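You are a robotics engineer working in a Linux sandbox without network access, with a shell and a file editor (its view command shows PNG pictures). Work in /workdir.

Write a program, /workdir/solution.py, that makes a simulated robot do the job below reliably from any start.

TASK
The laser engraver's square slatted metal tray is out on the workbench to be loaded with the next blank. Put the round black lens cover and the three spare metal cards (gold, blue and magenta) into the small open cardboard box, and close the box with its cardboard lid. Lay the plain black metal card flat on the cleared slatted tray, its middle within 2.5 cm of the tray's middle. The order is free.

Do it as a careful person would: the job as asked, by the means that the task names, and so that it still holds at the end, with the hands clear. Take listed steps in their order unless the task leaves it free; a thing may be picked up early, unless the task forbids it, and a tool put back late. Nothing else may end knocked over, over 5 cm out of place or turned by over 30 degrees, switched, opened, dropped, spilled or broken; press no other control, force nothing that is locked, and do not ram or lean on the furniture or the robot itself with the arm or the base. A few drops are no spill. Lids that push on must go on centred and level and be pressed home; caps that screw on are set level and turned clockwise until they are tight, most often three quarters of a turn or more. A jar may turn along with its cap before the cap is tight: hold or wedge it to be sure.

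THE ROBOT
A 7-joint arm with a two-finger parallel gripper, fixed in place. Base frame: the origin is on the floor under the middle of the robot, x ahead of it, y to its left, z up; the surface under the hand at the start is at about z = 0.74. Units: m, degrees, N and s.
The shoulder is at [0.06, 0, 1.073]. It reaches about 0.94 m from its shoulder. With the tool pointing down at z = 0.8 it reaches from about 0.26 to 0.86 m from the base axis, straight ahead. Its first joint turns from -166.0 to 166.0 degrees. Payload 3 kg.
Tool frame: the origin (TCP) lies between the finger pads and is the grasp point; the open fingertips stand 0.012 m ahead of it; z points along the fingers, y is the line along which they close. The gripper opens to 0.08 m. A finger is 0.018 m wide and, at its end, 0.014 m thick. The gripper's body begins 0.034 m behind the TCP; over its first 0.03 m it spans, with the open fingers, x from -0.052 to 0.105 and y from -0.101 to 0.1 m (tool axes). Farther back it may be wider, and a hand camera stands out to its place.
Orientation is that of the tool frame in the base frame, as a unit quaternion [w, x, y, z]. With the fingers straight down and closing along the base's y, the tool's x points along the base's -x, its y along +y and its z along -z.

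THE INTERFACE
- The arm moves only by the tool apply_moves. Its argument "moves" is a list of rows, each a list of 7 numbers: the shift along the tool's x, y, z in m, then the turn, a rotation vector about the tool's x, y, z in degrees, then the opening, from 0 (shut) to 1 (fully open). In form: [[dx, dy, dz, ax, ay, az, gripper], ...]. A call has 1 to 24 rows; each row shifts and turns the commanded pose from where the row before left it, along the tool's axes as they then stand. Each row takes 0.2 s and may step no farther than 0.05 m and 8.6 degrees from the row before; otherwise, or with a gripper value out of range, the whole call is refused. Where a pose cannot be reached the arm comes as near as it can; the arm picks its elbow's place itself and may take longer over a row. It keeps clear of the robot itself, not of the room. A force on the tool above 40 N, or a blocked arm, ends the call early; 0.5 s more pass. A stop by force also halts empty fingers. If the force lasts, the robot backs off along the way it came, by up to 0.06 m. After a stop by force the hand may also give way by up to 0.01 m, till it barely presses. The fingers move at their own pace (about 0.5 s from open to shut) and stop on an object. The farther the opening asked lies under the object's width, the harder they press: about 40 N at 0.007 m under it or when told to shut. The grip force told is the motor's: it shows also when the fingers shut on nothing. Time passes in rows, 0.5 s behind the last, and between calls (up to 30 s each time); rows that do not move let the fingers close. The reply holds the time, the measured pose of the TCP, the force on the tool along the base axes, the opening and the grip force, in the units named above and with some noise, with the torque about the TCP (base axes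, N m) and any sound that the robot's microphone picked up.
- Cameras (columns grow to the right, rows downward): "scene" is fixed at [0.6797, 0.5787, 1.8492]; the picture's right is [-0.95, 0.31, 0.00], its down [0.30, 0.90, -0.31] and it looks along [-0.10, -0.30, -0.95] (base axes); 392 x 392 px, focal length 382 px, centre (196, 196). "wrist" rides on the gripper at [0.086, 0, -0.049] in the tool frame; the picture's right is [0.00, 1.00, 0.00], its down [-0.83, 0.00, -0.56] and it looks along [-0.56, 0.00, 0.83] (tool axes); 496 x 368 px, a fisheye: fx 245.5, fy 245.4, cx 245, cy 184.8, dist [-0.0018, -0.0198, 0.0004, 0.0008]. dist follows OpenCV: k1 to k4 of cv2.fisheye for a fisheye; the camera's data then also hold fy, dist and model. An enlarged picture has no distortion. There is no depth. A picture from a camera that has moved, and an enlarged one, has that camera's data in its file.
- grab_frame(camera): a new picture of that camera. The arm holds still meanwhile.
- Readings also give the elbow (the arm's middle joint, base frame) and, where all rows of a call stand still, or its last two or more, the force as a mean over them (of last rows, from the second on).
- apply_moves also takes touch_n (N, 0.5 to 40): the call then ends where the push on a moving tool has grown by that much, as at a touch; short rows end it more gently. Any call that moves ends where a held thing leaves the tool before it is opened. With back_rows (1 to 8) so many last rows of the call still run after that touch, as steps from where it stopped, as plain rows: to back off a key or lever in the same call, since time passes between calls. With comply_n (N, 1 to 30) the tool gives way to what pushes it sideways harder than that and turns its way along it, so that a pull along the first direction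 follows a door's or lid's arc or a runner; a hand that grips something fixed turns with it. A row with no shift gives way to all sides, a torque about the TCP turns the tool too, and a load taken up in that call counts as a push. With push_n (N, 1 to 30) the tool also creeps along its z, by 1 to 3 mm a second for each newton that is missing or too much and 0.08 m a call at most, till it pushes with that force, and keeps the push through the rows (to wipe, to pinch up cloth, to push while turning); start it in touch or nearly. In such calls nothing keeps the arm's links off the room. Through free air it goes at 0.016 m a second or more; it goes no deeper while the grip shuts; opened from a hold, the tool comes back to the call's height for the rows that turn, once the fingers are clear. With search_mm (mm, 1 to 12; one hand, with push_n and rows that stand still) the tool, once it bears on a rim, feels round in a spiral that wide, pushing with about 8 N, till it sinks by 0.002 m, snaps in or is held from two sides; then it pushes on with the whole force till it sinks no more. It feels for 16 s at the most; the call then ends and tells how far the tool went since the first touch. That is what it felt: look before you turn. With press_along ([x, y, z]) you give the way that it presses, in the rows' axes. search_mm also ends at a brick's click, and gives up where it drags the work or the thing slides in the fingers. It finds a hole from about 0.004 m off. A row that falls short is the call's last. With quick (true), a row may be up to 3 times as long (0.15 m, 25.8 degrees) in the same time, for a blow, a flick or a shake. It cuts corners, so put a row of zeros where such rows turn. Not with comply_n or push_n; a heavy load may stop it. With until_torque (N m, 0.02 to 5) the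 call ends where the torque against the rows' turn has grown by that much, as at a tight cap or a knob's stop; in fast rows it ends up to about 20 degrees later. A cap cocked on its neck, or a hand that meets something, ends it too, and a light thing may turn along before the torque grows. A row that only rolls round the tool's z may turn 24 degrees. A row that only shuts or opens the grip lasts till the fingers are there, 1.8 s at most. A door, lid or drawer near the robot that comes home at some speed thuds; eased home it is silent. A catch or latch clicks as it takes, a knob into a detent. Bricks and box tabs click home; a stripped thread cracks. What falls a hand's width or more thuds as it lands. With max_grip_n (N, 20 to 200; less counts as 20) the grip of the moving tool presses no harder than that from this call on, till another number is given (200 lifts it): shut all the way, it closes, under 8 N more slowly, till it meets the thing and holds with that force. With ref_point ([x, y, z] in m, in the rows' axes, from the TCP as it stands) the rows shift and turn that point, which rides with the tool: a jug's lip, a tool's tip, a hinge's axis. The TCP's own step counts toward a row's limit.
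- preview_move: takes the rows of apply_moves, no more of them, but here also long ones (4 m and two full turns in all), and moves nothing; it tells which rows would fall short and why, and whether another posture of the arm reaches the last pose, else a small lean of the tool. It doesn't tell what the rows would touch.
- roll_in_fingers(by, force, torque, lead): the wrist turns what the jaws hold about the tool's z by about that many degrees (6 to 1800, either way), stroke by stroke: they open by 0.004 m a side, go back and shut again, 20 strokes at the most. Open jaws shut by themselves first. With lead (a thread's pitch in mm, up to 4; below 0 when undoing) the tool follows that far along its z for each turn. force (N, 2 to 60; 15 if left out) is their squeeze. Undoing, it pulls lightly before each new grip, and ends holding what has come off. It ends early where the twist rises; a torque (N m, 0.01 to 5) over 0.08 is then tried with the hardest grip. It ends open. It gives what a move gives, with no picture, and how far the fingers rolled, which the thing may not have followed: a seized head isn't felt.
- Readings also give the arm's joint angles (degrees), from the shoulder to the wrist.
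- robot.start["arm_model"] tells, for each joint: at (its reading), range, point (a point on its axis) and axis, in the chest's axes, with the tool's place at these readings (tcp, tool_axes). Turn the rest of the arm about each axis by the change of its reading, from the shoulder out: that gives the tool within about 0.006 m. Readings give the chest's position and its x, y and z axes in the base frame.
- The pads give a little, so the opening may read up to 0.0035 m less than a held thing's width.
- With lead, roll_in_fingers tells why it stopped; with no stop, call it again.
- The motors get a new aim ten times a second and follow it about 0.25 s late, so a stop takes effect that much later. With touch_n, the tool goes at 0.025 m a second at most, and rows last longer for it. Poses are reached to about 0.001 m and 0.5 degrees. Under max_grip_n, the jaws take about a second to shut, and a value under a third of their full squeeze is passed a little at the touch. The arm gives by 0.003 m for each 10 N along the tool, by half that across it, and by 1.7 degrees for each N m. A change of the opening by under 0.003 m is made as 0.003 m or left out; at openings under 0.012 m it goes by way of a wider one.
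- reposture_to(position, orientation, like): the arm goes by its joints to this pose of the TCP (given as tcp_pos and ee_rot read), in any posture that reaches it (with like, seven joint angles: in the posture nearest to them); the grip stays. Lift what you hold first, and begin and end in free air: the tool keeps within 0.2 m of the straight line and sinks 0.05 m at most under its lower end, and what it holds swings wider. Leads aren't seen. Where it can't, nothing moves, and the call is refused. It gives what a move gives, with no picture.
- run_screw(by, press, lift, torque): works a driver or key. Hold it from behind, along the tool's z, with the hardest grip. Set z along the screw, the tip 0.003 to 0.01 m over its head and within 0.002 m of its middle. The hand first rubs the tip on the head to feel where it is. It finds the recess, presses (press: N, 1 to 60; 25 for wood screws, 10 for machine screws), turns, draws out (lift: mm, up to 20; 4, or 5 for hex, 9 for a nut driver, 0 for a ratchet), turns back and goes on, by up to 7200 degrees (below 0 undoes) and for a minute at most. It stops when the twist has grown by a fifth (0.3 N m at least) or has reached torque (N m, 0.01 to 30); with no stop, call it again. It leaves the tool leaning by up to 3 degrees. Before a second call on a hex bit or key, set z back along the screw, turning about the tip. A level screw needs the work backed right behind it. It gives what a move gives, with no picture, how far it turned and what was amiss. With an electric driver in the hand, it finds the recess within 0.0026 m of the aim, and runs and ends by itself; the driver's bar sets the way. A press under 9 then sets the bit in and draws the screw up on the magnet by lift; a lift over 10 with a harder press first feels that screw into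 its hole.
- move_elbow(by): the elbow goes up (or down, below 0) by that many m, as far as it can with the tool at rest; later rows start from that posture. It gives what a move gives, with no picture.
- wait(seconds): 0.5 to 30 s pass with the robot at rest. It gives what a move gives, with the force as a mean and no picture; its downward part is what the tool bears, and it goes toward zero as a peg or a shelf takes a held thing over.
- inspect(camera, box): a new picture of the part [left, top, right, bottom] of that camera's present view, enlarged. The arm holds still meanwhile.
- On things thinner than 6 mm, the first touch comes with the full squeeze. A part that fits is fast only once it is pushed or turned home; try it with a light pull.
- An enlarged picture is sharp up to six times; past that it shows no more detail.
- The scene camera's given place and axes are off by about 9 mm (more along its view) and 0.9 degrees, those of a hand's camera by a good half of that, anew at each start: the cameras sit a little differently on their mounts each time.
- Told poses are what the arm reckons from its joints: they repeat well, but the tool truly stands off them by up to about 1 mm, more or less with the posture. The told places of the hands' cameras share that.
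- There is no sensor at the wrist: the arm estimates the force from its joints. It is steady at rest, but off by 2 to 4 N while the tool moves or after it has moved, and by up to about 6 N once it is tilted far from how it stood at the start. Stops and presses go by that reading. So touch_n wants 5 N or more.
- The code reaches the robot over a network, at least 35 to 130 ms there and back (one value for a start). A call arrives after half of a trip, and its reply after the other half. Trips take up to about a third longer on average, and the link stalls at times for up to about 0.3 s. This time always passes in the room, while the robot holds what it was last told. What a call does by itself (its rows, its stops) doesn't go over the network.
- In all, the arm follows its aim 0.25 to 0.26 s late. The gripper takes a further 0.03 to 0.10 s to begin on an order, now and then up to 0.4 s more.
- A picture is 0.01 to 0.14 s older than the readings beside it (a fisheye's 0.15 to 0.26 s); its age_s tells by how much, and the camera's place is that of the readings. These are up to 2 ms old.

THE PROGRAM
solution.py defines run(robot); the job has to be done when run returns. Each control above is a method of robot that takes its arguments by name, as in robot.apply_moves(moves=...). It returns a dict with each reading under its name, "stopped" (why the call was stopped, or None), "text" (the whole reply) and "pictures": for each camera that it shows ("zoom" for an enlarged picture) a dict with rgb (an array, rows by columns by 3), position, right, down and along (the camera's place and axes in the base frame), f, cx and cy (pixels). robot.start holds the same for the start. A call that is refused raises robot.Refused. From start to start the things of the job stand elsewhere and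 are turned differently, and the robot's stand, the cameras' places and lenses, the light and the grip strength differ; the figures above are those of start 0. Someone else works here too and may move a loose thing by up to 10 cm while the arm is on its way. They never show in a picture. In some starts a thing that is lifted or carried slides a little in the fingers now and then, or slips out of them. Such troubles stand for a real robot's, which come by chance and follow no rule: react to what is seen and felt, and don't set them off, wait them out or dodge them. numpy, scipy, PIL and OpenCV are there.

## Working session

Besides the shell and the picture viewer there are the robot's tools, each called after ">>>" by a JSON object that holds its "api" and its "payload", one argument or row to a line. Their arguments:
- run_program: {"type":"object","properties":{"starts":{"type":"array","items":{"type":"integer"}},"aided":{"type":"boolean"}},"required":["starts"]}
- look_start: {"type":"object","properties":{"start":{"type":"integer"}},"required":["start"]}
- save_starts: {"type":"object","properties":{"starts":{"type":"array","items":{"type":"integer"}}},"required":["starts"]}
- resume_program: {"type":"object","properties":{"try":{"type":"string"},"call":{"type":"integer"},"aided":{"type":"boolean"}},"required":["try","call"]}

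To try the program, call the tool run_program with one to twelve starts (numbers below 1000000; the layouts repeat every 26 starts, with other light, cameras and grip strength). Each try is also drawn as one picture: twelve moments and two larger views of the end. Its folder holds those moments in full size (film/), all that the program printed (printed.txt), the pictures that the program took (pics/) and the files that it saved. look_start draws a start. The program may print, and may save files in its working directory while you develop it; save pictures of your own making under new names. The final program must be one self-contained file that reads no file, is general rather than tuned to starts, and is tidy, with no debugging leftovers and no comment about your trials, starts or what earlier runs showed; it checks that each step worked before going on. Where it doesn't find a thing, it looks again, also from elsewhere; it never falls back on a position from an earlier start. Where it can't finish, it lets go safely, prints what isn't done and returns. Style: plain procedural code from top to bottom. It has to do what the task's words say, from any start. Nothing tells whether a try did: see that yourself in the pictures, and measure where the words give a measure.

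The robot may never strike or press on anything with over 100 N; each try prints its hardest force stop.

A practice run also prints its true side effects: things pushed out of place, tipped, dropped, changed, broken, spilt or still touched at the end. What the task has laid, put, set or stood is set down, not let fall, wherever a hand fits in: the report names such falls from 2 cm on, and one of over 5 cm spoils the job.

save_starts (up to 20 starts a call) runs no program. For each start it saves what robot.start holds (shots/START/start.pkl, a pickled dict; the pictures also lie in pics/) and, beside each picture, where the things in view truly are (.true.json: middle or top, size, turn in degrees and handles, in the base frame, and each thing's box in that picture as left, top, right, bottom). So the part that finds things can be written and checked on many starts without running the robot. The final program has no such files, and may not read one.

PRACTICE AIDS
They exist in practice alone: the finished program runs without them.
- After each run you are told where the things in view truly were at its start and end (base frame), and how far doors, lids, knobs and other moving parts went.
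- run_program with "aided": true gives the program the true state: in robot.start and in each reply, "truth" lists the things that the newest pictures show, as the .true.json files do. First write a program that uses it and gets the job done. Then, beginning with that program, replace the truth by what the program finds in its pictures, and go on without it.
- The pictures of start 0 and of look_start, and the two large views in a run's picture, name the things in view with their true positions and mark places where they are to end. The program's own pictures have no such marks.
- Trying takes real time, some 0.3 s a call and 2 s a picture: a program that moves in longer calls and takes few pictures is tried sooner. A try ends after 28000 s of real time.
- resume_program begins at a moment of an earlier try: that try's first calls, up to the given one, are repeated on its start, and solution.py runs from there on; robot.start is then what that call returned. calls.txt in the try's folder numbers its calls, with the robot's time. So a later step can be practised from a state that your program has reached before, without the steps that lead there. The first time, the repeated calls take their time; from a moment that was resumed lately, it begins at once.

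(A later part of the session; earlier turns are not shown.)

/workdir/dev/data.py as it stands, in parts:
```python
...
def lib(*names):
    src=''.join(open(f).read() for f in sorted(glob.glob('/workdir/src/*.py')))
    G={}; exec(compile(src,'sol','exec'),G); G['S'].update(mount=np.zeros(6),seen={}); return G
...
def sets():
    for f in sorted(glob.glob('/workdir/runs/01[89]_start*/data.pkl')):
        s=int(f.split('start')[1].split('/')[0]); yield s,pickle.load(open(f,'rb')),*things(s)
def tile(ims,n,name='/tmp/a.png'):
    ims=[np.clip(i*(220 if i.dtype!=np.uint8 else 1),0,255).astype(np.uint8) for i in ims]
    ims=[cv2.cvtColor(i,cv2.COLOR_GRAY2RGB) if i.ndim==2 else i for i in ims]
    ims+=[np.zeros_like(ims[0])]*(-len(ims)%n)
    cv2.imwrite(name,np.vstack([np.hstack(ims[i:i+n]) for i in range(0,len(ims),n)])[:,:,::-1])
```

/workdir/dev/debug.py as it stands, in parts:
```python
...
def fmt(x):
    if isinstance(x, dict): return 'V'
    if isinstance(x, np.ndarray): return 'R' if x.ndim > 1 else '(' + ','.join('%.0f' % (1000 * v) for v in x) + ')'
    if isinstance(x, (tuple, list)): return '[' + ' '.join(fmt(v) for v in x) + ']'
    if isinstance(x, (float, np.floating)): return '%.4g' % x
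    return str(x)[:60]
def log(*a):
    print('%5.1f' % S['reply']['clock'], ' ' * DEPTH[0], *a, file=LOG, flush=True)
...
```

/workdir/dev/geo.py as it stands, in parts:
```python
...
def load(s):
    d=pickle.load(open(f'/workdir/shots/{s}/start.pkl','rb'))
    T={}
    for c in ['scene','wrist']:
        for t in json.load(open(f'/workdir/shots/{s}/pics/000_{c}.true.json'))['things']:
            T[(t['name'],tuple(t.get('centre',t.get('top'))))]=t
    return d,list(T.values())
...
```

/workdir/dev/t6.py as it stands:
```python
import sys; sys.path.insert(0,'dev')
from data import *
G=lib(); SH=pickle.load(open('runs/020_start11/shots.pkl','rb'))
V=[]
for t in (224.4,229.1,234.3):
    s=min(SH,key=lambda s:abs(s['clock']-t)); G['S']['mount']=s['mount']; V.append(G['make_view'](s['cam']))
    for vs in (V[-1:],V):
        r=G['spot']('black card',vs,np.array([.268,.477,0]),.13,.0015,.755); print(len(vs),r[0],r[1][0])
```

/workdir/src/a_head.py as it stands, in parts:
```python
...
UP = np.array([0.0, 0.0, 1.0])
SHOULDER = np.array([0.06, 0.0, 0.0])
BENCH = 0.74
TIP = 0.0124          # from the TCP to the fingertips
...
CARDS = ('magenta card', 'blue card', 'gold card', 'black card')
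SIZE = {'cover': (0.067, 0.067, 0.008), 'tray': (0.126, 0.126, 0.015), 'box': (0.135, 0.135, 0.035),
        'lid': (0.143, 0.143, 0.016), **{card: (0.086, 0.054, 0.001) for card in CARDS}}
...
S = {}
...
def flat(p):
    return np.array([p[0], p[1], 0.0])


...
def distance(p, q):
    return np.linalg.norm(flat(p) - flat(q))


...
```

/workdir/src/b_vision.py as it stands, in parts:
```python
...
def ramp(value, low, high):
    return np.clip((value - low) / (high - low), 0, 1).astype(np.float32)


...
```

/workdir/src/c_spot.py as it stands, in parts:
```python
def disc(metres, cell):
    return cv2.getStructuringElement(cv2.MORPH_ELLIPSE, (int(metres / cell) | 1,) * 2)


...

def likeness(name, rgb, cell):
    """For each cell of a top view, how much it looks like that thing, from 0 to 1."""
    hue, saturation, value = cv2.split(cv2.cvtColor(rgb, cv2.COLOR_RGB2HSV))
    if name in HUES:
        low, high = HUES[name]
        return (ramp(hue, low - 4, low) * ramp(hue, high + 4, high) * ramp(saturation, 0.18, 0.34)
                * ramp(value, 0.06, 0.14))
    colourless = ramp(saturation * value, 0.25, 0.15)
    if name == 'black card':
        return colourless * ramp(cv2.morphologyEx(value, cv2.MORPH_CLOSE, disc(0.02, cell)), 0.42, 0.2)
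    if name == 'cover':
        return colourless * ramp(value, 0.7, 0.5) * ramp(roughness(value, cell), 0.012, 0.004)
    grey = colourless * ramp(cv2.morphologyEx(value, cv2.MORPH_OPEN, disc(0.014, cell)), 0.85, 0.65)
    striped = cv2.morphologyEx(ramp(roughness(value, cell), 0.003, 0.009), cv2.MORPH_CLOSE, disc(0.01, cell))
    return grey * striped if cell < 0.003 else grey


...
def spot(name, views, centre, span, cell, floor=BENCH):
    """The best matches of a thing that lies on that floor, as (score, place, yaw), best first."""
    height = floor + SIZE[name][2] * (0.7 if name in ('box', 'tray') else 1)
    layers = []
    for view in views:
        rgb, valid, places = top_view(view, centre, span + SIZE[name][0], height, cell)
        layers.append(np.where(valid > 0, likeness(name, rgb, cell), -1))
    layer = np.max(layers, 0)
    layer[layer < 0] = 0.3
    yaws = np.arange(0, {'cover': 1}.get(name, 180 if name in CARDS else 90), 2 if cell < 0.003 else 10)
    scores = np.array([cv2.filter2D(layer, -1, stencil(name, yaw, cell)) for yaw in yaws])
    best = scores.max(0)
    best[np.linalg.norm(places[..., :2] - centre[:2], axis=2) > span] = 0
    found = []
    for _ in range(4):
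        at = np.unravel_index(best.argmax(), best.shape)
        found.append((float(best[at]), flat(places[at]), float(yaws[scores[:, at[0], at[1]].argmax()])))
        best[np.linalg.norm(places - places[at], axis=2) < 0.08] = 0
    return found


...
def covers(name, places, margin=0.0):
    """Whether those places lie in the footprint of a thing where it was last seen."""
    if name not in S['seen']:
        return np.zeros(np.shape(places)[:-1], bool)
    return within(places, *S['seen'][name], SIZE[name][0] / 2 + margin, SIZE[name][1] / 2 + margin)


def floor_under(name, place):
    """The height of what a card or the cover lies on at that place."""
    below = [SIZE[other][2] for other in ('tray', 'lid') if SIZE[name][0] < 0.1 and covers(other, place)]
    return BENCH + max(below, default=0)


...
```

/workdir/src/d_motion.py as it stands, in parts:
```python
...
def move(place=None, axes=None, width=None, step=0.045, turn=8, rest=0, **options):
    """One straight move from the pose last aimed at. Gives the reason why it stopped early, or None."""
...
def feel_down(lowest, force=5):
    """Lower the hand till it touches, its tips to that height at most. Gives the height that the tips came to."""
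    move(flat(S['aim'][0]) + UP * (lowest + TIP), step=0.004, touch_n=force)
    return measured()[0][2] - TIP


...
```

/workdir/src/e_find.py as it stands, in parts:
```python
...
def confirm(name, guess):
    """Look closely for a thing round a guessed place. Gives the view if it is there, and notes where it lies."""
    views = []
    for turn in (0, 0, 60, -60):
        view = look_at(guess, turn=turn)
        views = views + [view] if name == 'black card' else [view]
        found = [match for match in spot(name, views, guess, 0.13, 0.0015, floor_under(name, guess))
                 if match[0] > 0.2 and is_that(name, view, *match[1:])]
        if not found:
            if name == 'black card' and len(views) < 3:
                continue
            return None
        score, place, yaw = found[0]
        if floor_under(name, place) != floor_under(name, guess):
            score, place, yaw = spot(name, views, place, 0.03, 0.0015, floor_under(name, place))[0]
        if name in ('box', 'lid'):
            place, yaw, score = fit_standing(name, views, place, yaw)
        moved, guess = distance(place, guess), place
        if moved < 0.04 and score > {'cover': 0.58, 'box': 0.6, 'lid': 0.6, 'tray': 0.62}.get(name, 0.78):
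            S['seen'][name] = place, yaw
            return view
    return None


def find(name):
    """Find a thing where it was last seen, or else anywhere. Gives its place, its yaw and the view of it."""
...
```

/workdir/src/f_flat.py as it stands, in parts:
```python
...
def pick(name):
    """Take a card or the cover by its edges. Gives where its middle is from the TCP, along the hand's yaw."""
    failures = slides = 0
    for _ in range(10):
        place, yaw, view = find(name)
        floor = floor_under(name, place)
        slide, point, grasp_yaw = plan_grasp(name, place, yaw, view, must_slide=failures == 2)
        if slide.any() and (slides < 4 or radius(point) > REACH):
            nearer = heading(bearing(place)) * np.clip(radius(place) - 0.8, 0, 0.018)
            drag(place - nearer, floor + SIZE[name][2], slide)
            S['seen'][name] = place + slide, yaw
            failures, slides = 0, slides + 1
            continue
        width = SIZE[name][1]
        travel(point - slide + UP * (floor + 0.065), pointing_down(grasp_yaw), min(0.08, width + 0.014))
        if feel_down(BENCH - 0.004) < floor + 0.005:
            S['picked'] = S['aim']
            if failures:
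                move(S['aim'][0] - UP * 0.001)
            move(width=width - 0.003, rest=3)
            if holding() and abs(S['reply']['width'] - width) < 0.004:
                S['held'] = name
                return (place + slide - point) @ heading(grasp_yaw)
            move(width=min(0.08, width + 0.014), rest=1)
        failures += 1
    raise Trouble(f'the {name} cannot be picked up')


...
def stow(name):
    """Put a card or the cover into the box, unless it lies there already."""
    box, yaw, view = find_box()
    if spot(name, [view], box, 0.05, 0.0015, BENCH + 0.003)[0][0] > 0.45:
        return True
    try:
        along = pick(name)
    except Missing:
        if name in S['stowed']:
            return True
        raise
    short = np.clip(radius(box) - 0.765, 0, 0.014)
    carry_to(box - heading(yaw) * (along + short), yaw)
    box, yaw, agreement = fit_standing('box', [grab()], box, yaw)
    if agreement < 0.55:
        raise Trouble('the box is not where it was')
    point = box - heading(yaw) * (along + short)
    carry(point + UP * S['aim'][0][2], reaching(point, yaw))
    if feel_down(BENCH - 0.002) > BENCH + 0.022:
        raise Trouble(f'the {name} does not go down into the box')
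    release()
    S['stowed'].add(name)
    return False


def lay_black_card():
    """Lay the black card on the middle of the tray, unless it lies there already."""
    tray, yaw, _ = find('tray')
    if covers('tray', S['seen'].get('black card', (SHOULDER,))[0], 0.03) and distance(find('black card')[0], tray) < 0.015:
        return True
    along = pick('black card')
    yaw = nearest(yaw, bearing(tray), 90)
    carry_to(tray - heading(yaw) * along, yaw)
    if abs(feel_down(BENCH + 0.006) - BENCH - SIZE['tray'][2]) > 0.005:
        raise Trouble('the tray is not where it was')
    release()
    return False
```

View /tmp/a.png

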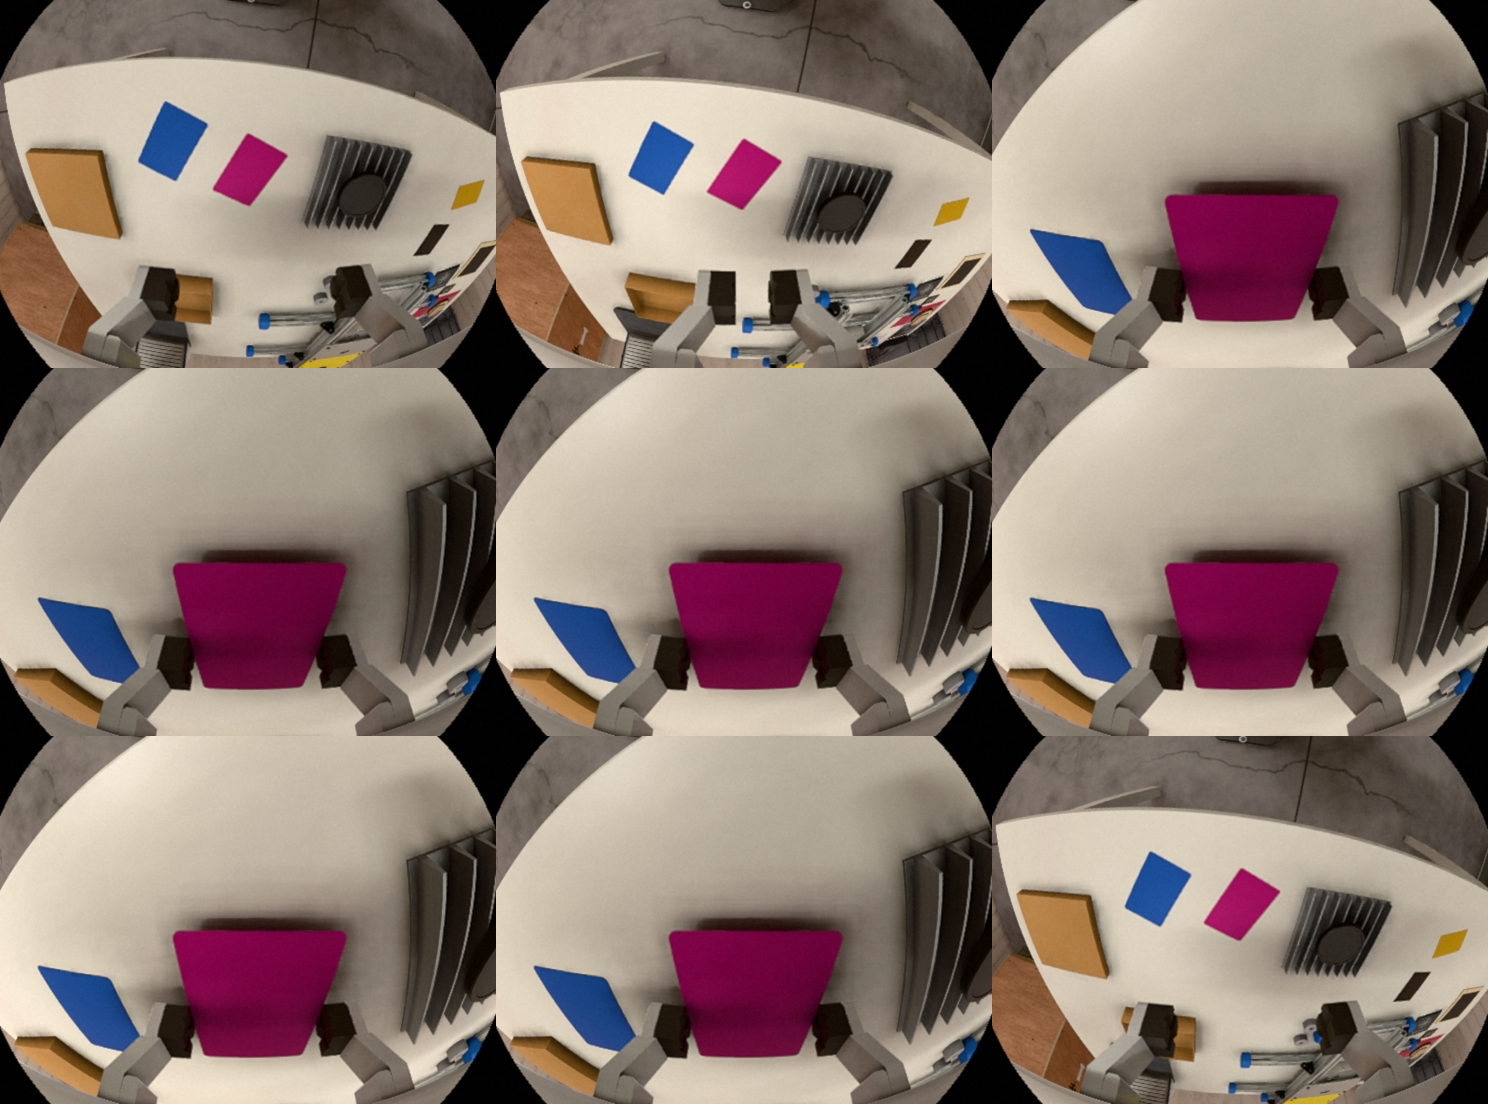

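```bash
cd /workdir && cat >> dev/t6.py <<'E'
ims=[]
for v in V:
    rgb,valid,pl=G['top_view'](v,np.array([.268,.477,0]),.09,.756,.0005); ims.append(np.sqrt(rgb)); val=rgb.max(2)
    ins=G['within'](pl,np.array([.267,.476,0]),44,.04,.024); ring=G['within'](pl,np.array([.267,.476,0]),44,.055,.04)&~G['within'](pl,np.array([.267,.476,0]),44,.045,.029)
    print(np.percentile(val[ins],[5,25,50,75,95]).round(2),np.percentile(val[ring],[5,25,50,75,95]).round(2))
tile(ims,3)
E
python3 dev/t6.py | tail -3; cat dev/t2.py
```

```text
[0.1  0.11 0.12 0.17 0.6 ] [0.18 0.37 0.51 0.62 0.75]
[0.08 0.09 0.09 0.1  0.1 ] [0.16 0.18 0.2  0.31 0.61]
[0.11 0.17 0.32 0.72 1.08] [0.16 0.3  0.41 0.58 0.66]
from data import *
import time
G=lib(); np.set_printoptions(precision=0,suppress=True,linewidth=170)
for s,D,T,ta in sets():
    G['S']['mount']=pickle.load(open(f'/tmp/mount{s}.pkl','rb')); t0=time.time()
    V=[G['make_view'](d['cam']) for d in D]
    tag=lambda n:[v for v,d in zip(V,D) if d['tag']==n]
    out=''
    for k in ('magenta card','blue card','gold card','black card','cover','tray'):
        vs=tag('cover') if k in('cover','tray') else [v for v,d in zip(V,D) if d['tag']=='card' and np.linalg.norm(np.array(d['tcp'][:2])-T[k][0][:2])<.13]
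        if k in ('magenta card','blue card','gold card'): vs=[min(vs,key=lambda v:np.linalg.norm(v['position'][:2]+.15*G['heading'](G['bearing'](T[k][0]))[:2]-T[k][0][:2]))]
        out+=' |'+k[:3]
        for sub in ([vs[:1],vs] if k=='black card' else [[v] for v in vs]):
            r=G['spot'](k,sub,T[k][0]+[.0107,.0031,0],.13,.0015,.755 if k=='cover' else .74); sc,p,y=r[0]
            out+=' %.2f/%.2f e%.0f'%(sc,r[1][0],np.linalg.norm(p-T[k][0])*1000)+(',%d'%((y-T[k][1]+45)%90-45) if k!='cover' else '')
    print(s,out,'%.0fs'%(time.time()-t0))
```

View /tmp/a.png

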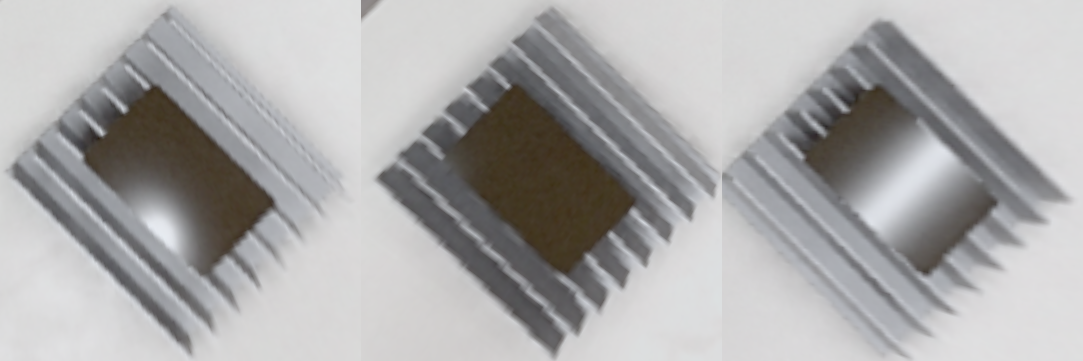

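```bash
cd /workdir && cat > dev/t7.py <<'E'
from data import *
G=lib()
for s,D,T,ta in sets():
    V=[G['make_view'](d['cam']) for d in D]; k='black card'
    vs=[v for v,d in zip(V,D) if d['tag']=='card' and np.linalg.norm(np.array(d['tcp'][:2])-T[k][0][:2])<.13]
    o=[]
    for v in vs:
        rgb,valid,pl=G['top_view'](v,T[k][0],.06,.741,.001); val=rgb.max(2)
        o.append(val[G['within'](pl,*T[k],.035,.02)])
    t=[]
    for v,d in zip(V,D):
        if d['tag']=='cover':
            rgb,valid,pl=G['top_view'](v,T['tray'][0],.09,.755,.001); val=rgb.max(2)
            t.append(np.percentile(val[G['within'](pl,T['tray'][0],ta,.055,.055)&(np.linalg.norm(pl[...,:2]-T['tray'][0][:2],axis=2)>.042)],[10,50]).round(2))
    print(s,[np.median(x).round(2) for x in o],np.percentile(np.min(o,0),[10,50,90]).round(2),*t)
E
python3 dev/t7.py
```

```text
109 [np.float32(0.11), np.float32(0.11), np.float32(0.1)] [0.08 0.09 0.11] [0.34 0.54] [0.2  0.32]
104 [np.float32(0.12), np.float32(0.16), np.float32(0.25)] [0.08 0.09 0.13] [0.28 0.57] [0.22 0.31]
105 [np.float32(0.26), np.float32(0.23), np.float32(0.26)] [0.14 0.16 0.27] [0.37 0.62] [0.2  0.34]
106 [np.float32(0.18), np.float32(0.12), np.float32(0.18)] [0.12 0.12 0.13] [0.33 0.54] [0.23 0.36]
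111 [np.float32(0.35), np.float32(0.11), np.float32(0.23)] [0.1  0.11 0.14] [0.34 0.58] [0.21 0.35]
117 [np.float32(0.14), np.float32(0.11), np.float32(0.11), np.float32(0.07)] [0.04 0.07 0.08] [0.37 0.62] [0.21 0.32]
119 [np.float32(0.07), np.float32(0.18), np.float32(0.11)] [0.05 0.06 0.08] [0.3  0.59] [0.26 0.37]
120 [np.float32(0.55)] [0.24 0.55 1.02] [0.32 0.63] [0.21 0.31]
122 [np.float32(0.11), np.float32(0.21), np.float32(0.13)] [0.09 0.1  0.12] [0.27 0.51] [0.18 0.29]
124 [np.float32(0.25), np.float32(0.08), np.float32(0.34)] [0.08 0.08 0.09] [0.26 0.51] [0.18 0.29]
125 [np.float32(0.14), np.float32(0.12), np.float32(0.13)] [0.09 0.11 0.12] [0.41 0.61] [0.28 0.43]
129 [np.float32(0.12), np.float32(0.11), np.float32(0.09)] [0.08 0.08 0.09] [0.31 0.57] [0.18 0.31]
```

```bash
cd /workdir && cat > dev/ed.py <<'E'
def sub(f,a,b):
    f='/workdir/src/'+f; s=open(f).read(); assert s.count(a)==1,(f,a,s.count(a)); open(f,'w').write(s.replace(a,b))
E
python3 - <<'E'
import sys; sys.path.insert(0,'dev')
from ed import sub
sub('c_spot.py',"def likeness(name, rgb, cell):","def likeness(name, rgb, cell, floor):")
sub('c_spot.py',"        return colourless * ramp(cv2.morphologyEx(value, cv2.MORPH_CLOSE, disc(0.02, cell)), 0.42, 0.2)",
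"""        value = cv2.morphologyEx(value, cv2.MORPH_CLOSE, disc(0.014, cell))
        return colourless * ramp(np.log(value + 1e-3), np.log(0.42), np.log(0.2 if floor == BENCH else 0.09))""")
sub('c_spot.py',"likeness(name, rgb, cell), -1)","likeness(name, rgb, cell, floor), -1)")
sub('e_find.py',"""        if moved < 0.04 and score > {'cover': 0.58, 'box': 0.6, 'lid': 0.6, 'tray': 0.62}.get(name, 0.78):""",
"""        enough = 0.42 if name == 'black card' and covers('tray', place) else 0.78 if name in CARDS else 0.6
        if moved < 0.04 and score > enough:""")
sub('d_motion.py',"""    move(flat(S['aim'][0]) + UP * (lowest + TIP), step=0.004, touch_n=force)
""","""    for height, step in ((lowest + 0.009, 0.004), (lowest, 0.0015)):
        if S['aim'][0][2] > height + TIP and move(flat(S['aim'][0]) + UP * (height + TIP), step=step, touch_n=force):
            break
""")
sub('f_flat.py',"""        place, yaw, view = find(name)
        floor = floor_under(name, place)
""","""        before = S['seen'].get(name, (SHOULDER,))[0]
        place, yaw, view = find(name)
        floor = floor_under(name, place)
        failures *= distance(place, before) < 0.015
""")
sub('f_flat.py',"if feel_down(BENCH - 0.004) < floor + 0.005:","if feel_down(floor - 0.004) < floor + 0.005:")
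sub('f_flat.py',"            move(width=width - 0.003, rest=3)","            move(width=width - (0.003 if name in CARDS else 0.005), rest=3)")
sub('f_flat.py',"    if feel_down(BENCH - 0.002) > BENCH + 0.022:","    if feel_down(BENCH) > BENCH + 0.022:")
sub('f_flat.py',"if abs(feel_down(BENCH + 0.006) - BENCH - SIZE['tray'][2]) > 0.005:","if abs(feel_down(BENCH + 0.01) - BENCH - SIZE['tray'][2]) > 0.004:")
E
sed -i "s/if isinstance(x, np.ndarray): return 'R' if x.ndim > 1 else/if isinstance(x, np.ndarray): return 'R' if x.ndim > 1 or len(x) > 6 else/" dev/debug.py
python3 dev/t6.py | head -6; python3 - <<'E'
import sys; sys.path.insert(0,'/workdir/dev')
from data import *
G=lib()
for s,D,T,ta in sets():
    V=[G['make_view'](d['cam']) for d in D]; k='black card'
    vs=[v for v,d in zip(V,D) if d['tag']=='card' and np.linalg.norm(np.array(d['tcp'][:2])-T[k][0][:2])<.13]
    print(s,['%.2f'%G['spot'](k,x,T[k][0],.13,.0015)[0][0] for x in (vs[:1],vs[:2],vs)],end=' ')
E
./build.sh debug
```

```text
1 (0.5878973603248596, array([0.2665, 0.4755, 0.    ]), 44.0) 0.0019403502810746431
1 (0.5878973603248596, array([0.2665, 0.4755, 0.    ]), 44.0) 0.0019403502810746431
1 (0.604565441608429, array([0.2695, 0.474 , 0.    ]), 46.0) 0.026368267834186554
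2 (0.5980608463287354, array([0.2695, 0.474 , 0.    ]), 46.0) 0.02358102798461914
1 (0.26996901631355286, array([0.2485, 0.4455, 0.    ]), 140.0) 0.0986764207482338
3 (0.5865845680236816, array([0.268, 0.474, 0.   ]), 46.0) 0.02358102798461914
109 ['0.77', '0.89', '0.82'] 104 ['0.63', '0.88', '0.91'] 105 ['0.45', '0.82', '0.83'] 106 ['0.62', '0.82', '0.69'] 111 ['0.42', '0.88', '0.90'] 117 ['0.55', '0.78', '0.92'] 119 ['0.84', '0.82', '0.63'] 120 ['0.20', '0.20', '0.20'] 122 ['0.89', '0.93', '0.93'] 124 ['0.57', '0.89', '0.81'] 125 ['0.72', '0.88', '0.85'] 129 ['0.68', '0.88', '0.86'] 974 solution.py
```

>>> {"api": "run_program", "payload": {
  "starts": [11,14],
  "aided": true
}}

```text
start 11: the program ran to its end; ended at 310 s after 201 calls; force stops 0; side effects: none; picture: runs/022_start11/film.png
truly, at the start (base frame, m): black lens cover middle [0.269, 0.481, 0.759], turned -45.0 degrees; small mailing box middle [0.642, 0.502, 0.757], turned -45.0 degrees; metal card middle [0.076, 0.662, 0.74], turned -119.0 degrees; metal card middle [0.327, 0.334, 0.74], turned -70.0 degrees; metal card middle [0.41, 0.29, 0.74], turned -72.0 degrees; mailing box lid middle [0.584, 0.235, 0.748], turned 45.0 degrees; metal card middle [0.18, 0.719, 0.74], turned -45.0 degrees; slatted laser bed top [0.269, 0.481, 0.755], turned -44.0 degrees; slatted aluminium tray middle [0.269, 0.481, 0.747], turned -45.0 degrees
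truly, at the end (base frame, m): small mailing box middle [0.649, 0.501, 0.757], turned -46.0 degrees; mailing box lid middle [0.649, 0.502, 0.771], turned 44.0 degrees; metal card middle [0.265, 0.475, 0.755], turned -46.0 degrees; slatted laser bed top [0.268, 0.481, 0.755], turned -44.0 degrees; slatted aluminium tray middle [0.268, 0.481, 0.747], turned -45.0 degrees
truly, parts that move: amber laser shield slides from 0 (shut) to 165 (open) mm: 165 at the start, 165 to 165 on the way, 165 at the end; laser power switch turns from -12 (shut) to 12 (open) degrees: 12 at the start, 12 to 12 on the way, 12 at the end; material dial turns from -50 (shut) to 50 (open) degrees: -50 at the start, -50 to -50 on the way, -50 at the end; laser stop button slides from 0 (shut) to 5 (open) mm: 0 at the start, 0 to 0 on the way, 0 at the end
Done.

start 14: the program ran to its end; ended at 955 s after 579 calls; force stops 1, the hardest at 40 N; side effects: none; picture: runs/022_start14/film.png
truly, at the start (base frame, m): black lens cover middle [0.339, 0.552, 0.759], turned -45.0 degrees; small mailing box middle [0.63, 0.557, 0.757], turned 24.0 degrees; metal card middle [0.038, 0.851, 0.74], turned 101.0 degrees; metal card middle [0.468, 0.413, 0.74], turned 42.0 degrees; metal card middle [0.54, 0.28, 0.74], turned 121.0 degrees; mailing box lid middle [0.715, 0.279, 0.748], turned -49.0 degrees; metal card middle [0.203, 0.704, 0.74], turned -45.0 degrees; slatted laser bed top [0.339, 0.552, 0.755], turned -44.0 degrees; slatted aluminium tray middle [0.339, 0.552, 0.747], turned -45.0 degrees
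truly, at the end (base frame, m): black lens cover middle [0.618, 0.549, 0.75], turned -84.0 degrees; small mailing box middle [0.631, 0.555, 0.757], turned 24.0 degrees; metal card middle [0.619, 0.55, 0.746], turned 114.0 degrees; mailing box lid middle [0.538, 0.267, 0.748], turned -46.0 degrees; metal card middle [0.337, 0.548, 0.755], turned -44.0 degrees; slatted laser bed top [0.34, 0.552, 0.755], turned -44.0 degrees; slatted aluminium tray middle [0.34, 0.552, 0.747], turned -45.0 degrees
truly, parts that move: amber laser shield slides from 0 (shut) to 165 (open) mm: 165 at the start, 165 to 165 on the way, 165 at the end
Trying again: the fingers found no room beside what they were to push
Trying again: the lid cannot be brought to the edge
Trying again: the fingers found no room beside what they were to push
Not done: the box is not closed
```

```bash
cd /workdir && sed -n '/close_box/,$p' runs/022_start11/log.txt | cut -c1-170; echo; grep -v "spot\|fit_st\|ERR box" runs/022_start14/log.txt | cut -c1-150 | head -130
```

```text
198.8  close_box []
201.8   spot box [0.6784 (635,497,0) 44] 0.27
201.8   fit_standing [box [V] (635,497,0) 44] -> [(642,503,0) 44.68 0.9514]
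201.8   ERR box (0,1) -0.3
204.4   spot lid [0.9274 (582,234,0) 46] 0.23
204.4   fit_standing [lid [V] (582,234,0) 46] -> [(584,235,0) 45.08 1]
204.4   ERR lid (-0,0) 0.1
207.2   front_edge [[V] R (457,109,0)] -> [45.01 0.4]
207.2   plan_lid [45.08 (642,503,0) 44.68 4] -> [45.08 -1 21.16 44.68]
207.2   plan_lid [45.08 (642,503,0) 44.68 0] -> [45.08 -1 25.16 44.68]
207.2   shove [(640,292,0) (-90,-90,0) 0.745]
216.1    feel_down [0.745] -> 0.7456
225.8   spot lid [0.9245 (497,148,0) 44] 0.23
225.8   fit_standing [lid [V] (497,148,0) 44] -> [(498,149,0) 44.98 1]
225.8   ERR lid (-0,1) -0.0
225.8   plan_lid [44.98 (642,503,0) 44.68 4] -> [44.98 -1 22.16 44.68]
225.8   plan_lid [44.98 (642,503,0) 44.68 0] -> [44.98 -1 25.16 44.68]
225.8   shove [(554,205,0) (-20,-20,0) 0.745]
233.7    feel_down [0.745] -> 0.7458
239.9   spot lid [0.919 (480,132,0) 44] 0.22
239.9   fit_standing [lid [V] (480,132,0) 44] -> [(482,134,0) 44.57 0.9437]
239.9   ERR lid (-0,1) -0.4
239.9   plan_lid [44.57 (642,503,0) 44.68 4] -> [44.57 -1 22.16 44.68]
239.9   TRUE before pinch_lid [([0.642, 0.502, 0.757], -45.0, 0), ([0.482, 0.133, 0.748], 45.0, 0)]
239.9   pinch_lid [(482,134,0) 44.57 -1 22.16]
254.7    grip 0.0151 29.9
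254.7   TRUE after pinch_lid [([0.642, 0.502, 0.757], -45.0, 0), ([0.482, 0.133, 0.748], 45.0, 0)]
254.7   hook_lid [(482,134,0) 44.57 -1 (642,503,0) 44.68]
263.8    fit_standing [box [V] (642,503,0) 44.68] -> [(641,503,0) 44.5 0.8661]
274.0    TRUE before release_lid [([0.641, 0.493, 0.757], -46.0, 0), ([0.647, 0.501, 0.802], 44.0, 27)]
274.0    release_lid [44.5]
282.3    TRUE after release_lid [([0.641, 0.493, 0.757], -46.0, 0), ([0.647, 0.499, 0.776], 44.0, 5)]
282.3   TRUE before draw_lid [([0.641, 0.493, 0.757], -46.0, 0), ([0.647, 0.499, 0.776], 44.0, 5)]
282.3   draw_lid [(639,495,0) 44.5]
295.8   TRUE after draw_lid [([0.648, 0.501, 0.757], -46.0, 0), ([0.648, 0.502, 0.771], 44.0, 0)]
305.3    feel_down [0.771 9] -> 0.7791
306.3   lid_height [(644,500,0) 9] -> 0.0001
309.9  mount (2,-6,-10,-1,7,-4)

  0.0  survey []
 25.7  front_edge [[V V V] R] -> [45.02 0.498]
 25.7  stow [magenta card]
 30.0   pick [magenta card]
 32.7    ERR magenta card (0,-1) 0.0
 32.7    plan_grasp [magenta card (468,412,0) 132 V] -> [(0,0,0) (468,412,0) 132]
 41.7    feel_down [0.736] -> 0.7406
 43.3    grip 0.051 0.0
 50.8    ERR magenta card (0,-1) 0.0
 50.8    plan_grasp [magenta card (477,463,0) 128 V] -> [(0,0,0) (477,463,0) 128]
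 59.9    feel_down [0.736] -> 0.7399
 61.5    grip 0.0535 9.6
 74.8   feel_down [0.74] -> 0.7447
 78.2  stow [magenta card]
 82.3  stow [blue card]
 84.1   pick [blue card]
 87.0    ERR blue card (1,-0) -1.0
 87.0    plan_grasp [blue card (541,280,0) 30 V] -> [(0,0,0) (541,280,0) 30]
 94.3    feel_down [0.736] -> 0.7404
 95.9    grip 0.0515 0.2
100.0    ERR blue card (1,-1) 0.0
100.0    plan_grasp [blue card (544,275,0) 30 V] -> [(0,0,0) (544,275,0) 30]
107.6    feel_down [0.736] -> 0.7401
109.2    STOP stopped in row 1: the force on the tool passed its limit at 40 N (the readings are from after the stop); the commanded pose is now the m
109.2    grip 0.0574 0.1
113.2    ERR blue card (-0,-2) 0.0
113.2    plan_grasp [blue card (543,274,0) 30 V] -> [(-26,-15,0) (517,259,0) 30]
113.2    drag [(543,274,0) 0.741 (-26,-15,0)]
119.7     feel_down [0.737] -> 0.7408
126.5    ERR blue card (-1,-2) 0.0
126.5    plan_grasp [blue card (524,263,0) 30 V] -> [(0,0,0) (524,263,0) 30]
134.0    feel_down [0.736] -> 0.74
135.6    grip 0.0535 9.7
147.0   feel_down [0.74] -> 0.7447
150.8  stow [blue card]
163.0  stow [gold card]
166.2   pick [gold card]
170.5    ERR gold card (1,-2) -1.0
170.5    plan_grasp [gold card (39,849,0) 10 V] -> [(3,-100,0) (41,749,0) 10]
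170.5    drag [(39,831,0) 0.741 (3,-100,0)]
177.0     feel_down [0.737] -> 0.7425
189.3    ERR gold card (1,-1) 0.0
189.3    plan_grasp [gold card (40,757,0) 12 V] -> [(0,0,0) (40,757,0) 12]
198.5    feel_down [0.736] -> 0.7399
199.9    grip 0.0535 9.1
214.9   feel_down [0.74] -> 0.7459
218.1  stow [gold card]
220.6  stow [cover]
223.9   pick [cover]
226.7    ERR cover (-0,-1) -45.0
226.7    plan_grasp [cover (339,551,0) 0 V] -> [(0,0,0) (339,551,0) 63.18]
233.6    feel_down [0.751] -> 0.7549
235.2    grip 0.066 16.2
246.9   feel_down [0.74] -> 0.7465
250.6  stow [cover]
262.6  lay_black_card []
266.0   ERR tray (-0,-5) 1.0
266.0   pick [black card]
272.9    ERR black card (1,-2) 1.0
272.9    plan_grasp [black card (204,702,0) 46 V] -> [(0,0,0) (204,702,0) 46]
282.1    feel_down [0.736] -> 0.7401
283.7    grip 0.0535 9.3
292.9   feel_down [0.75] -> 0.7549
296.4  lay_black_card []
298.8   ERR tray (-1,-5) 1.0
300.4   ERR black card (1,-3) -2.0
300.4  close_box []
311.3   ERR lid (2,-1) 0.5
314.0   front_edge [[V] R (572,133,0)] -> [45.02 0.499]
314.0   plan_lid [41.48 (632,554,0) 24.33 4] -> [41.48 -1 44.78 24.33]
314.0   plan_lid [41.48 (632,554,0) 24.33 0] -> [104.5 1 -32.22 114.3]
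314.0   drag [(717,278,0) 0.756 (-49,-50,0)]
321.3    feel_down [0.752] -> 0.7559
330.8   ERR lid (1,-1) 0.0
330.8   plan_lid [41.03 (632,554,0) 24.33 4] -> [41.03 -1 44.78 24.33]
330.8   plan_lid [41.03 (632,554,0) 24.33 0] -> [104 1 -32.22 114.3]
330.8   shove [(784,264,0) (-137,-34,0) 0.745]
340.4    feel_down [0.745] -> 0.7458
350.4   ERR lid (0,-0) -0.2
350.4   plan_lid [46.76 (632,554,0) 24.33 4] -> [45.76 -1 44.78 24.33]
350.4   plan_lid [46.76 (632,554,0) 24.33 0] -> [73.76 1 -26.22 114.3]
350.4   shove [(693,189,0) (-59,17,0) 0.745]
360.1    feel_down [0.745] -> 0.746
368.1   ERR lid (-0,-1) 0.3
368.1   plan_lid [46.27 (632,554,0) 24.33 4] -> [45.27 -1 44.78 24.33]
368.1   plan_lid [46.27 (632,554,0) 24.33 0] -> [73.27 1 -26.22 114.3]
368.1   shove [(463,249,0) (93,-28,0) 0.745]
376.4    feel_down [0.745] -> 0.7461
385.2   ERR lid (1,-0) -0.3
385.2   plan_lid [43.67 (632,554,0) 24.33 4] -> [43.67 -1 44.78 24.33]
385.2   plan_lid [43.67 (632,554,0) 24.33 0] -> [104.7 1 -32.22 114.3]
385.2   shove [(730,238,0) (-72,-19,0) 0.745]
393.4    feel_down [0.745] -> 0.7465
401.5   ERR lid (0,-0) 0.4
401.5   plan_lid [44.39 (632,554,0) 24.33 4] -> [44.39 -1 44.78 24.33]
401.5   plan_lid [44.39 (632,554,0) 24.33 0] -> [73.39 1 -26.22 114.3]
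401.5   shove [(703,177,0) (-61,18,0) 0.745]
410.0    feel_down [0.745] -> 0.7467
417.6   ERR lid (0,-1) 0.2
417.6   plan_lid [44.19 (632,554,0) 24.33 4] -> [44.19 -1 44.78 24.33]
417.6   plan_lid [44.19 (632,554,0) 24.33 0] -> [104.2 1 -32.22 114.3]
417.6   shove [(607,97,0) (-17,67,0) 0.745]
427.5    feel_down [0.745] -> 0.7469
437.0   ERR lid (0,-1) -0.5
437.0   plan_lid [44.55 (632,554,0) 24.33 4] -> [44.55 -1 44.78 24.33]
437.0   plan_lid [44.55 (632,554,0) 24.33 0] -> [73.55 1 -26.22 114.3]
437.0   shove [(613,336,0) (-16,-55,0) 0.745]
445.7    feel_down [0.745] -> 0.7476
453.5   ERR lid (-0,-0) 0.3
453.5   plan_lid [44.27 (632,554,0) 24.33 4] -> [44.27 -1 44.78 24.33]
453.5   plan_lid [44.27 (632,554,0) 24.33 0] -> [73.27 1 -26.22 114.3]
453.5   shove [(693,185,0) (-58,18,0) 0.745]
461.8    feel_down [0.745] -> 0.7474
469.8   ERR lid (1,-1) 0.3
469.8   plan_lid [44.25 (632,554,0) 24.33 4] -> [44.25 -1 44.78 24.33]
469.8   plan_lid [44.25 (632,554,0) 24.33 0] -> [73.25 1 -26.22 114.3]
469.8   shove [(464,248,0) (98,-29,0) 0.745]
478.5    feel_down [0.745] -> 0.7487
478.5   shove RAISED Trouble('the fingers found no room beside what they were to push')
478.5  close_box RAISED Trouble('the fingers found no room beside what they were to push')
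478.5  free_hand []
480.3  close_box []
485.9   ERR lid (0,-1) 0.3
488.7   front_edge [[V] R (532,174,0)] -> [45.02 0.499]
488.7   plan_lid [44.29 (632,554,0) 24.18 4] -> [44.29 -1 44.91 24.18]
488.7   plan_lid [44.29 (632,554,0) 24.18 0] -> [73.29 1 -26.09 114.2]
488.7   shove [(540,106,0) (22,75,0) 0.745]
498.2    feel_down [0.745] -> 0.7455
506.5   ERR lid (1,-0) 0.7
506.5   plan_lid [42.68 (632,554,0) 24.18 4] -> [42.68 -1 44.91 24.18]
```

```bash
cd /workdir && awk '$1>150 && $1<167' runs/022_start14/log.txt | cut -c1-150; grep "spot box" runs/022_start14/log.txt | cut -c1-60 | head -20; python3 - <<'E'
import sys,pickle; sys.path.insert(0,'dev')
from data import *
from scipy.spatial.transform import Rotation as R
SH=pickle.load(open('runs/022_start14/shots.pkl','rb'))
for s in SH[:75:3]:
    print(round(s['clock']),((s['tool'][0]-s['aim'][0])*1000).round(1),np.degrees(R.from_matrix(s['aim'][1].T@s['tool'][1]).as_rotvec()).round(2))
E
```

```text
150.8  stow [blue card]
153.3   spot box [0.7017 (626,552,0) 24] 0.26
153.3   fit_standing [box [V] (626,552,0) 24] -> [(632,554,0) 24.15 0.5556]
154.8   spot box [0.7025 (626,551,0) 24] 0.26
154.8   fit_standing [box [V] (626,551,0) 24] -> [(632,554,0) 24.17 0.5625]
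157.8   spot box [0.697 (629,559,0) 24] 0.31
157.8   fit_standing [box [V] (629,559,0) 24] -> [(631,554,0) 24.26 0.5625]
163.0   spot box [0.6725 (625,551,0) 24] 0.26
163.0   fit_standing [box [V] (625,551,0) 24] -> [(633,554,0) 24.13 0.7569]
163.0   ERR box (2,-1) 0.1
163.0   spot blue card [0.9576 (624,548,0) 24] 0.00
163.0  stow [gold card]
166.2   spot box [0.6995 (627,553,0) 24] 0.26
166.2   fit_standing [box [V] (627,553,0) 24] -> [(632,554,0) 24.2 0.6042]
166.2   ERR box (1,-1) 0.2
166.2   spot gold card [0.08336 (645,602,0) 20] 0.05
166.2   pick [gold card]
 28.4   spot box [0.7566 (634,559,0) 24] 0.23
 30.0   spot box [0.7639 (632,559,0) 26] 0.22
 80.8   spot box [0.6998 (626,553,0) 24] 0.26
 82.3   spot box [0.6991 (625,553,0) 24] 0.26
 84.1   spot box [0.6992 (626,553,0) 24] 0.26
153.3   spot box [0.7017 (626,552,0) 24] 0.26
154.8   spot box [0.7025 (626,551,0) 24] 0.26
157.8   spot box [0.697 (629,559,0) 24] 0.31
163.0   spot box [0.6725 (625,551,0) 24] 0.26
166.2   spot box [0.6995 (627,553,0) 24] 0.26
220.6   spot box [0.7133 (626,551,0) 24] 0.26
222.4   spot box [0.716 (626,553,0) 24] 0.26
223.9   spot box [0.7148 (626,553,0) 24] 0.26
253.0   spot box [0.7226 (626,553,0) 24] 0.26
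254.5   spot box [0.7183 (626,553,0) 24] 0.26
257.5   spot box [0.7155 (629,559,0) 24] 0.29
262.6   spot box [0.6875 (626,551,0) 24] 0.25
303.2   spot box [0.7247 (625,552,0) 24] 0.26
304.8   spot box [0.7205 (626,553,0) 24] 0.26
307.7   spot box [0.708 (629,560,0) 24] 0.29
3 [0.4 0.7 0.5] [-0.16 -0.   -0.21]
8 [-0.5 -0.6 -0.4] [-0.09 -0.14  0.09]
17 [-1.1  0.1  0.1] [-0.14 -0.22 -0.01]
26 [-0.7  0.5  0.2] [-0.09 -0.14 -0.16]
33 [-0.7  0.3  0.2] [ 0.    0.   -0.06]
69 [-0.9  0.2 -0.1] [0.01 0.03 0.16]
84 [-0.4  1.3 -0.2] [-0.11 -0.04 -0.02]
113 [ 0.2  0.6 -0.2] [-0.03  0.11 -0.18]
153 [ 0.1  0.7 -0.3] [ 0.15 -0.06 -0.01]
163 [ 0.6  1.1 -0.6] [-0.16 -0.32  0.  ]
189 [0.1 1.4 0.9] [0.08 0.08 0.31]
222 [ 0.3  0.8 -0.2] [0.32 0.13 0.17]
242 [0.4 1.4 0. ] [-0.09  0.14 -0.11]
258 [0.8 1.3 0.1] [-0.04  0.32 -0.01]
268 [ 0.1  2.7 -1. ] [ 0.09  0.07 -0.02]
299 [ 0.   2.8 -0.6] [0.1  0.06 0.22]
305 [-0.1  1.6 -0.2] [ 0.04 -0.11  0.33]
314 [0.3 2.1 0.4] [ 0.08 -0.14 -0.04]
368 [-0.3  1.7  0.1] [-0.09 -0.14  0.31]
418 [-0.7  0.8  1.3] [-0.09 -0.14  0.11]
470 [0.  1.7 2.5] [ 0.05 -0.22 -0.09]
489 [0.4 0.9 0.1] [ 0.17 -0.28 -0.21]
540 [-0.1  0.6  0.6] [ 0.38 -0.15  0.09]
595 [-0.6  1.4  0.4] [ 0.44  0.11 -0.05]
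646 [-1.4  1.6  2.6] [ 0.41 -0.26  0.08]
```

```bash
cd /workdir && cat > dev/v2.py <<'E'
import sys,pickle; sys.path.insert(0,'dev')
from data import *
G=lib(); SH=pickle.load(open(sys.argv[1]+'/shots.pkl','rb')); name=sys.argv[2]
ims=[]
for t in map(float,sys.argv[3:]):
    s=min([s for s in SH if s['cam']['rgb'].shape[1]==496],key=lambda s:abs(s['clock']-t)); G['S']['mount']=s['mount']; v=G['make_view'](s['cam'])
    p,y=s['seen'][name]; p,y,a=G['fit_standing'](name,[v],p,y); print(p,y,a)
    c=p+[0,0,.74+G['SIZE'][name][2]/2]; A=G['turned']([0,0,1],y)
    im=cv2.resize(s['cam']['rgb'],None,fx=3,fy=3,interpolation=cv2.INTER_CUBIC)
    for q in G['project'](v,c+G['outline'](v,c,A,G['SIZE'][name])[0]@A.T): cv2.circle(im,tuple(int(x) for x in (q+.5)*3),1,(255,0,0),-1)
    pts,n,seen,_=G['cardboard_edges'](v,c,A,G['SIZE'][name],2); px=G['project'](v,c+pts@A.T); px=px+n*(seen-(px*n).sum(1))[:,None]
    for q in px: cv2.circle(im,tuple(int(x) for x in (q+.5)*3),1,(0,255,0),-1)
    u,w=(G['project'](v,c)*3).astype(int); im=np.pad(im,((260,260),(260,260),(0,0))); ims.append(im[w:w+520,u:u+520])
tile(ims,min(3,len(ims)))
E
python3 dev/v2.py runs/022_start14 box 153.3 157.8 163
```

```text
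[0.63180791 0.55426784 0.        ] 24.153436120882194 0.5486111111111112
[0.63134113 0.55429652 0.        ] 24.260024610596343 0.5625
[0.63261687 0.55400452 0.        ] 24.13028709873197 0.7569444444444444
```

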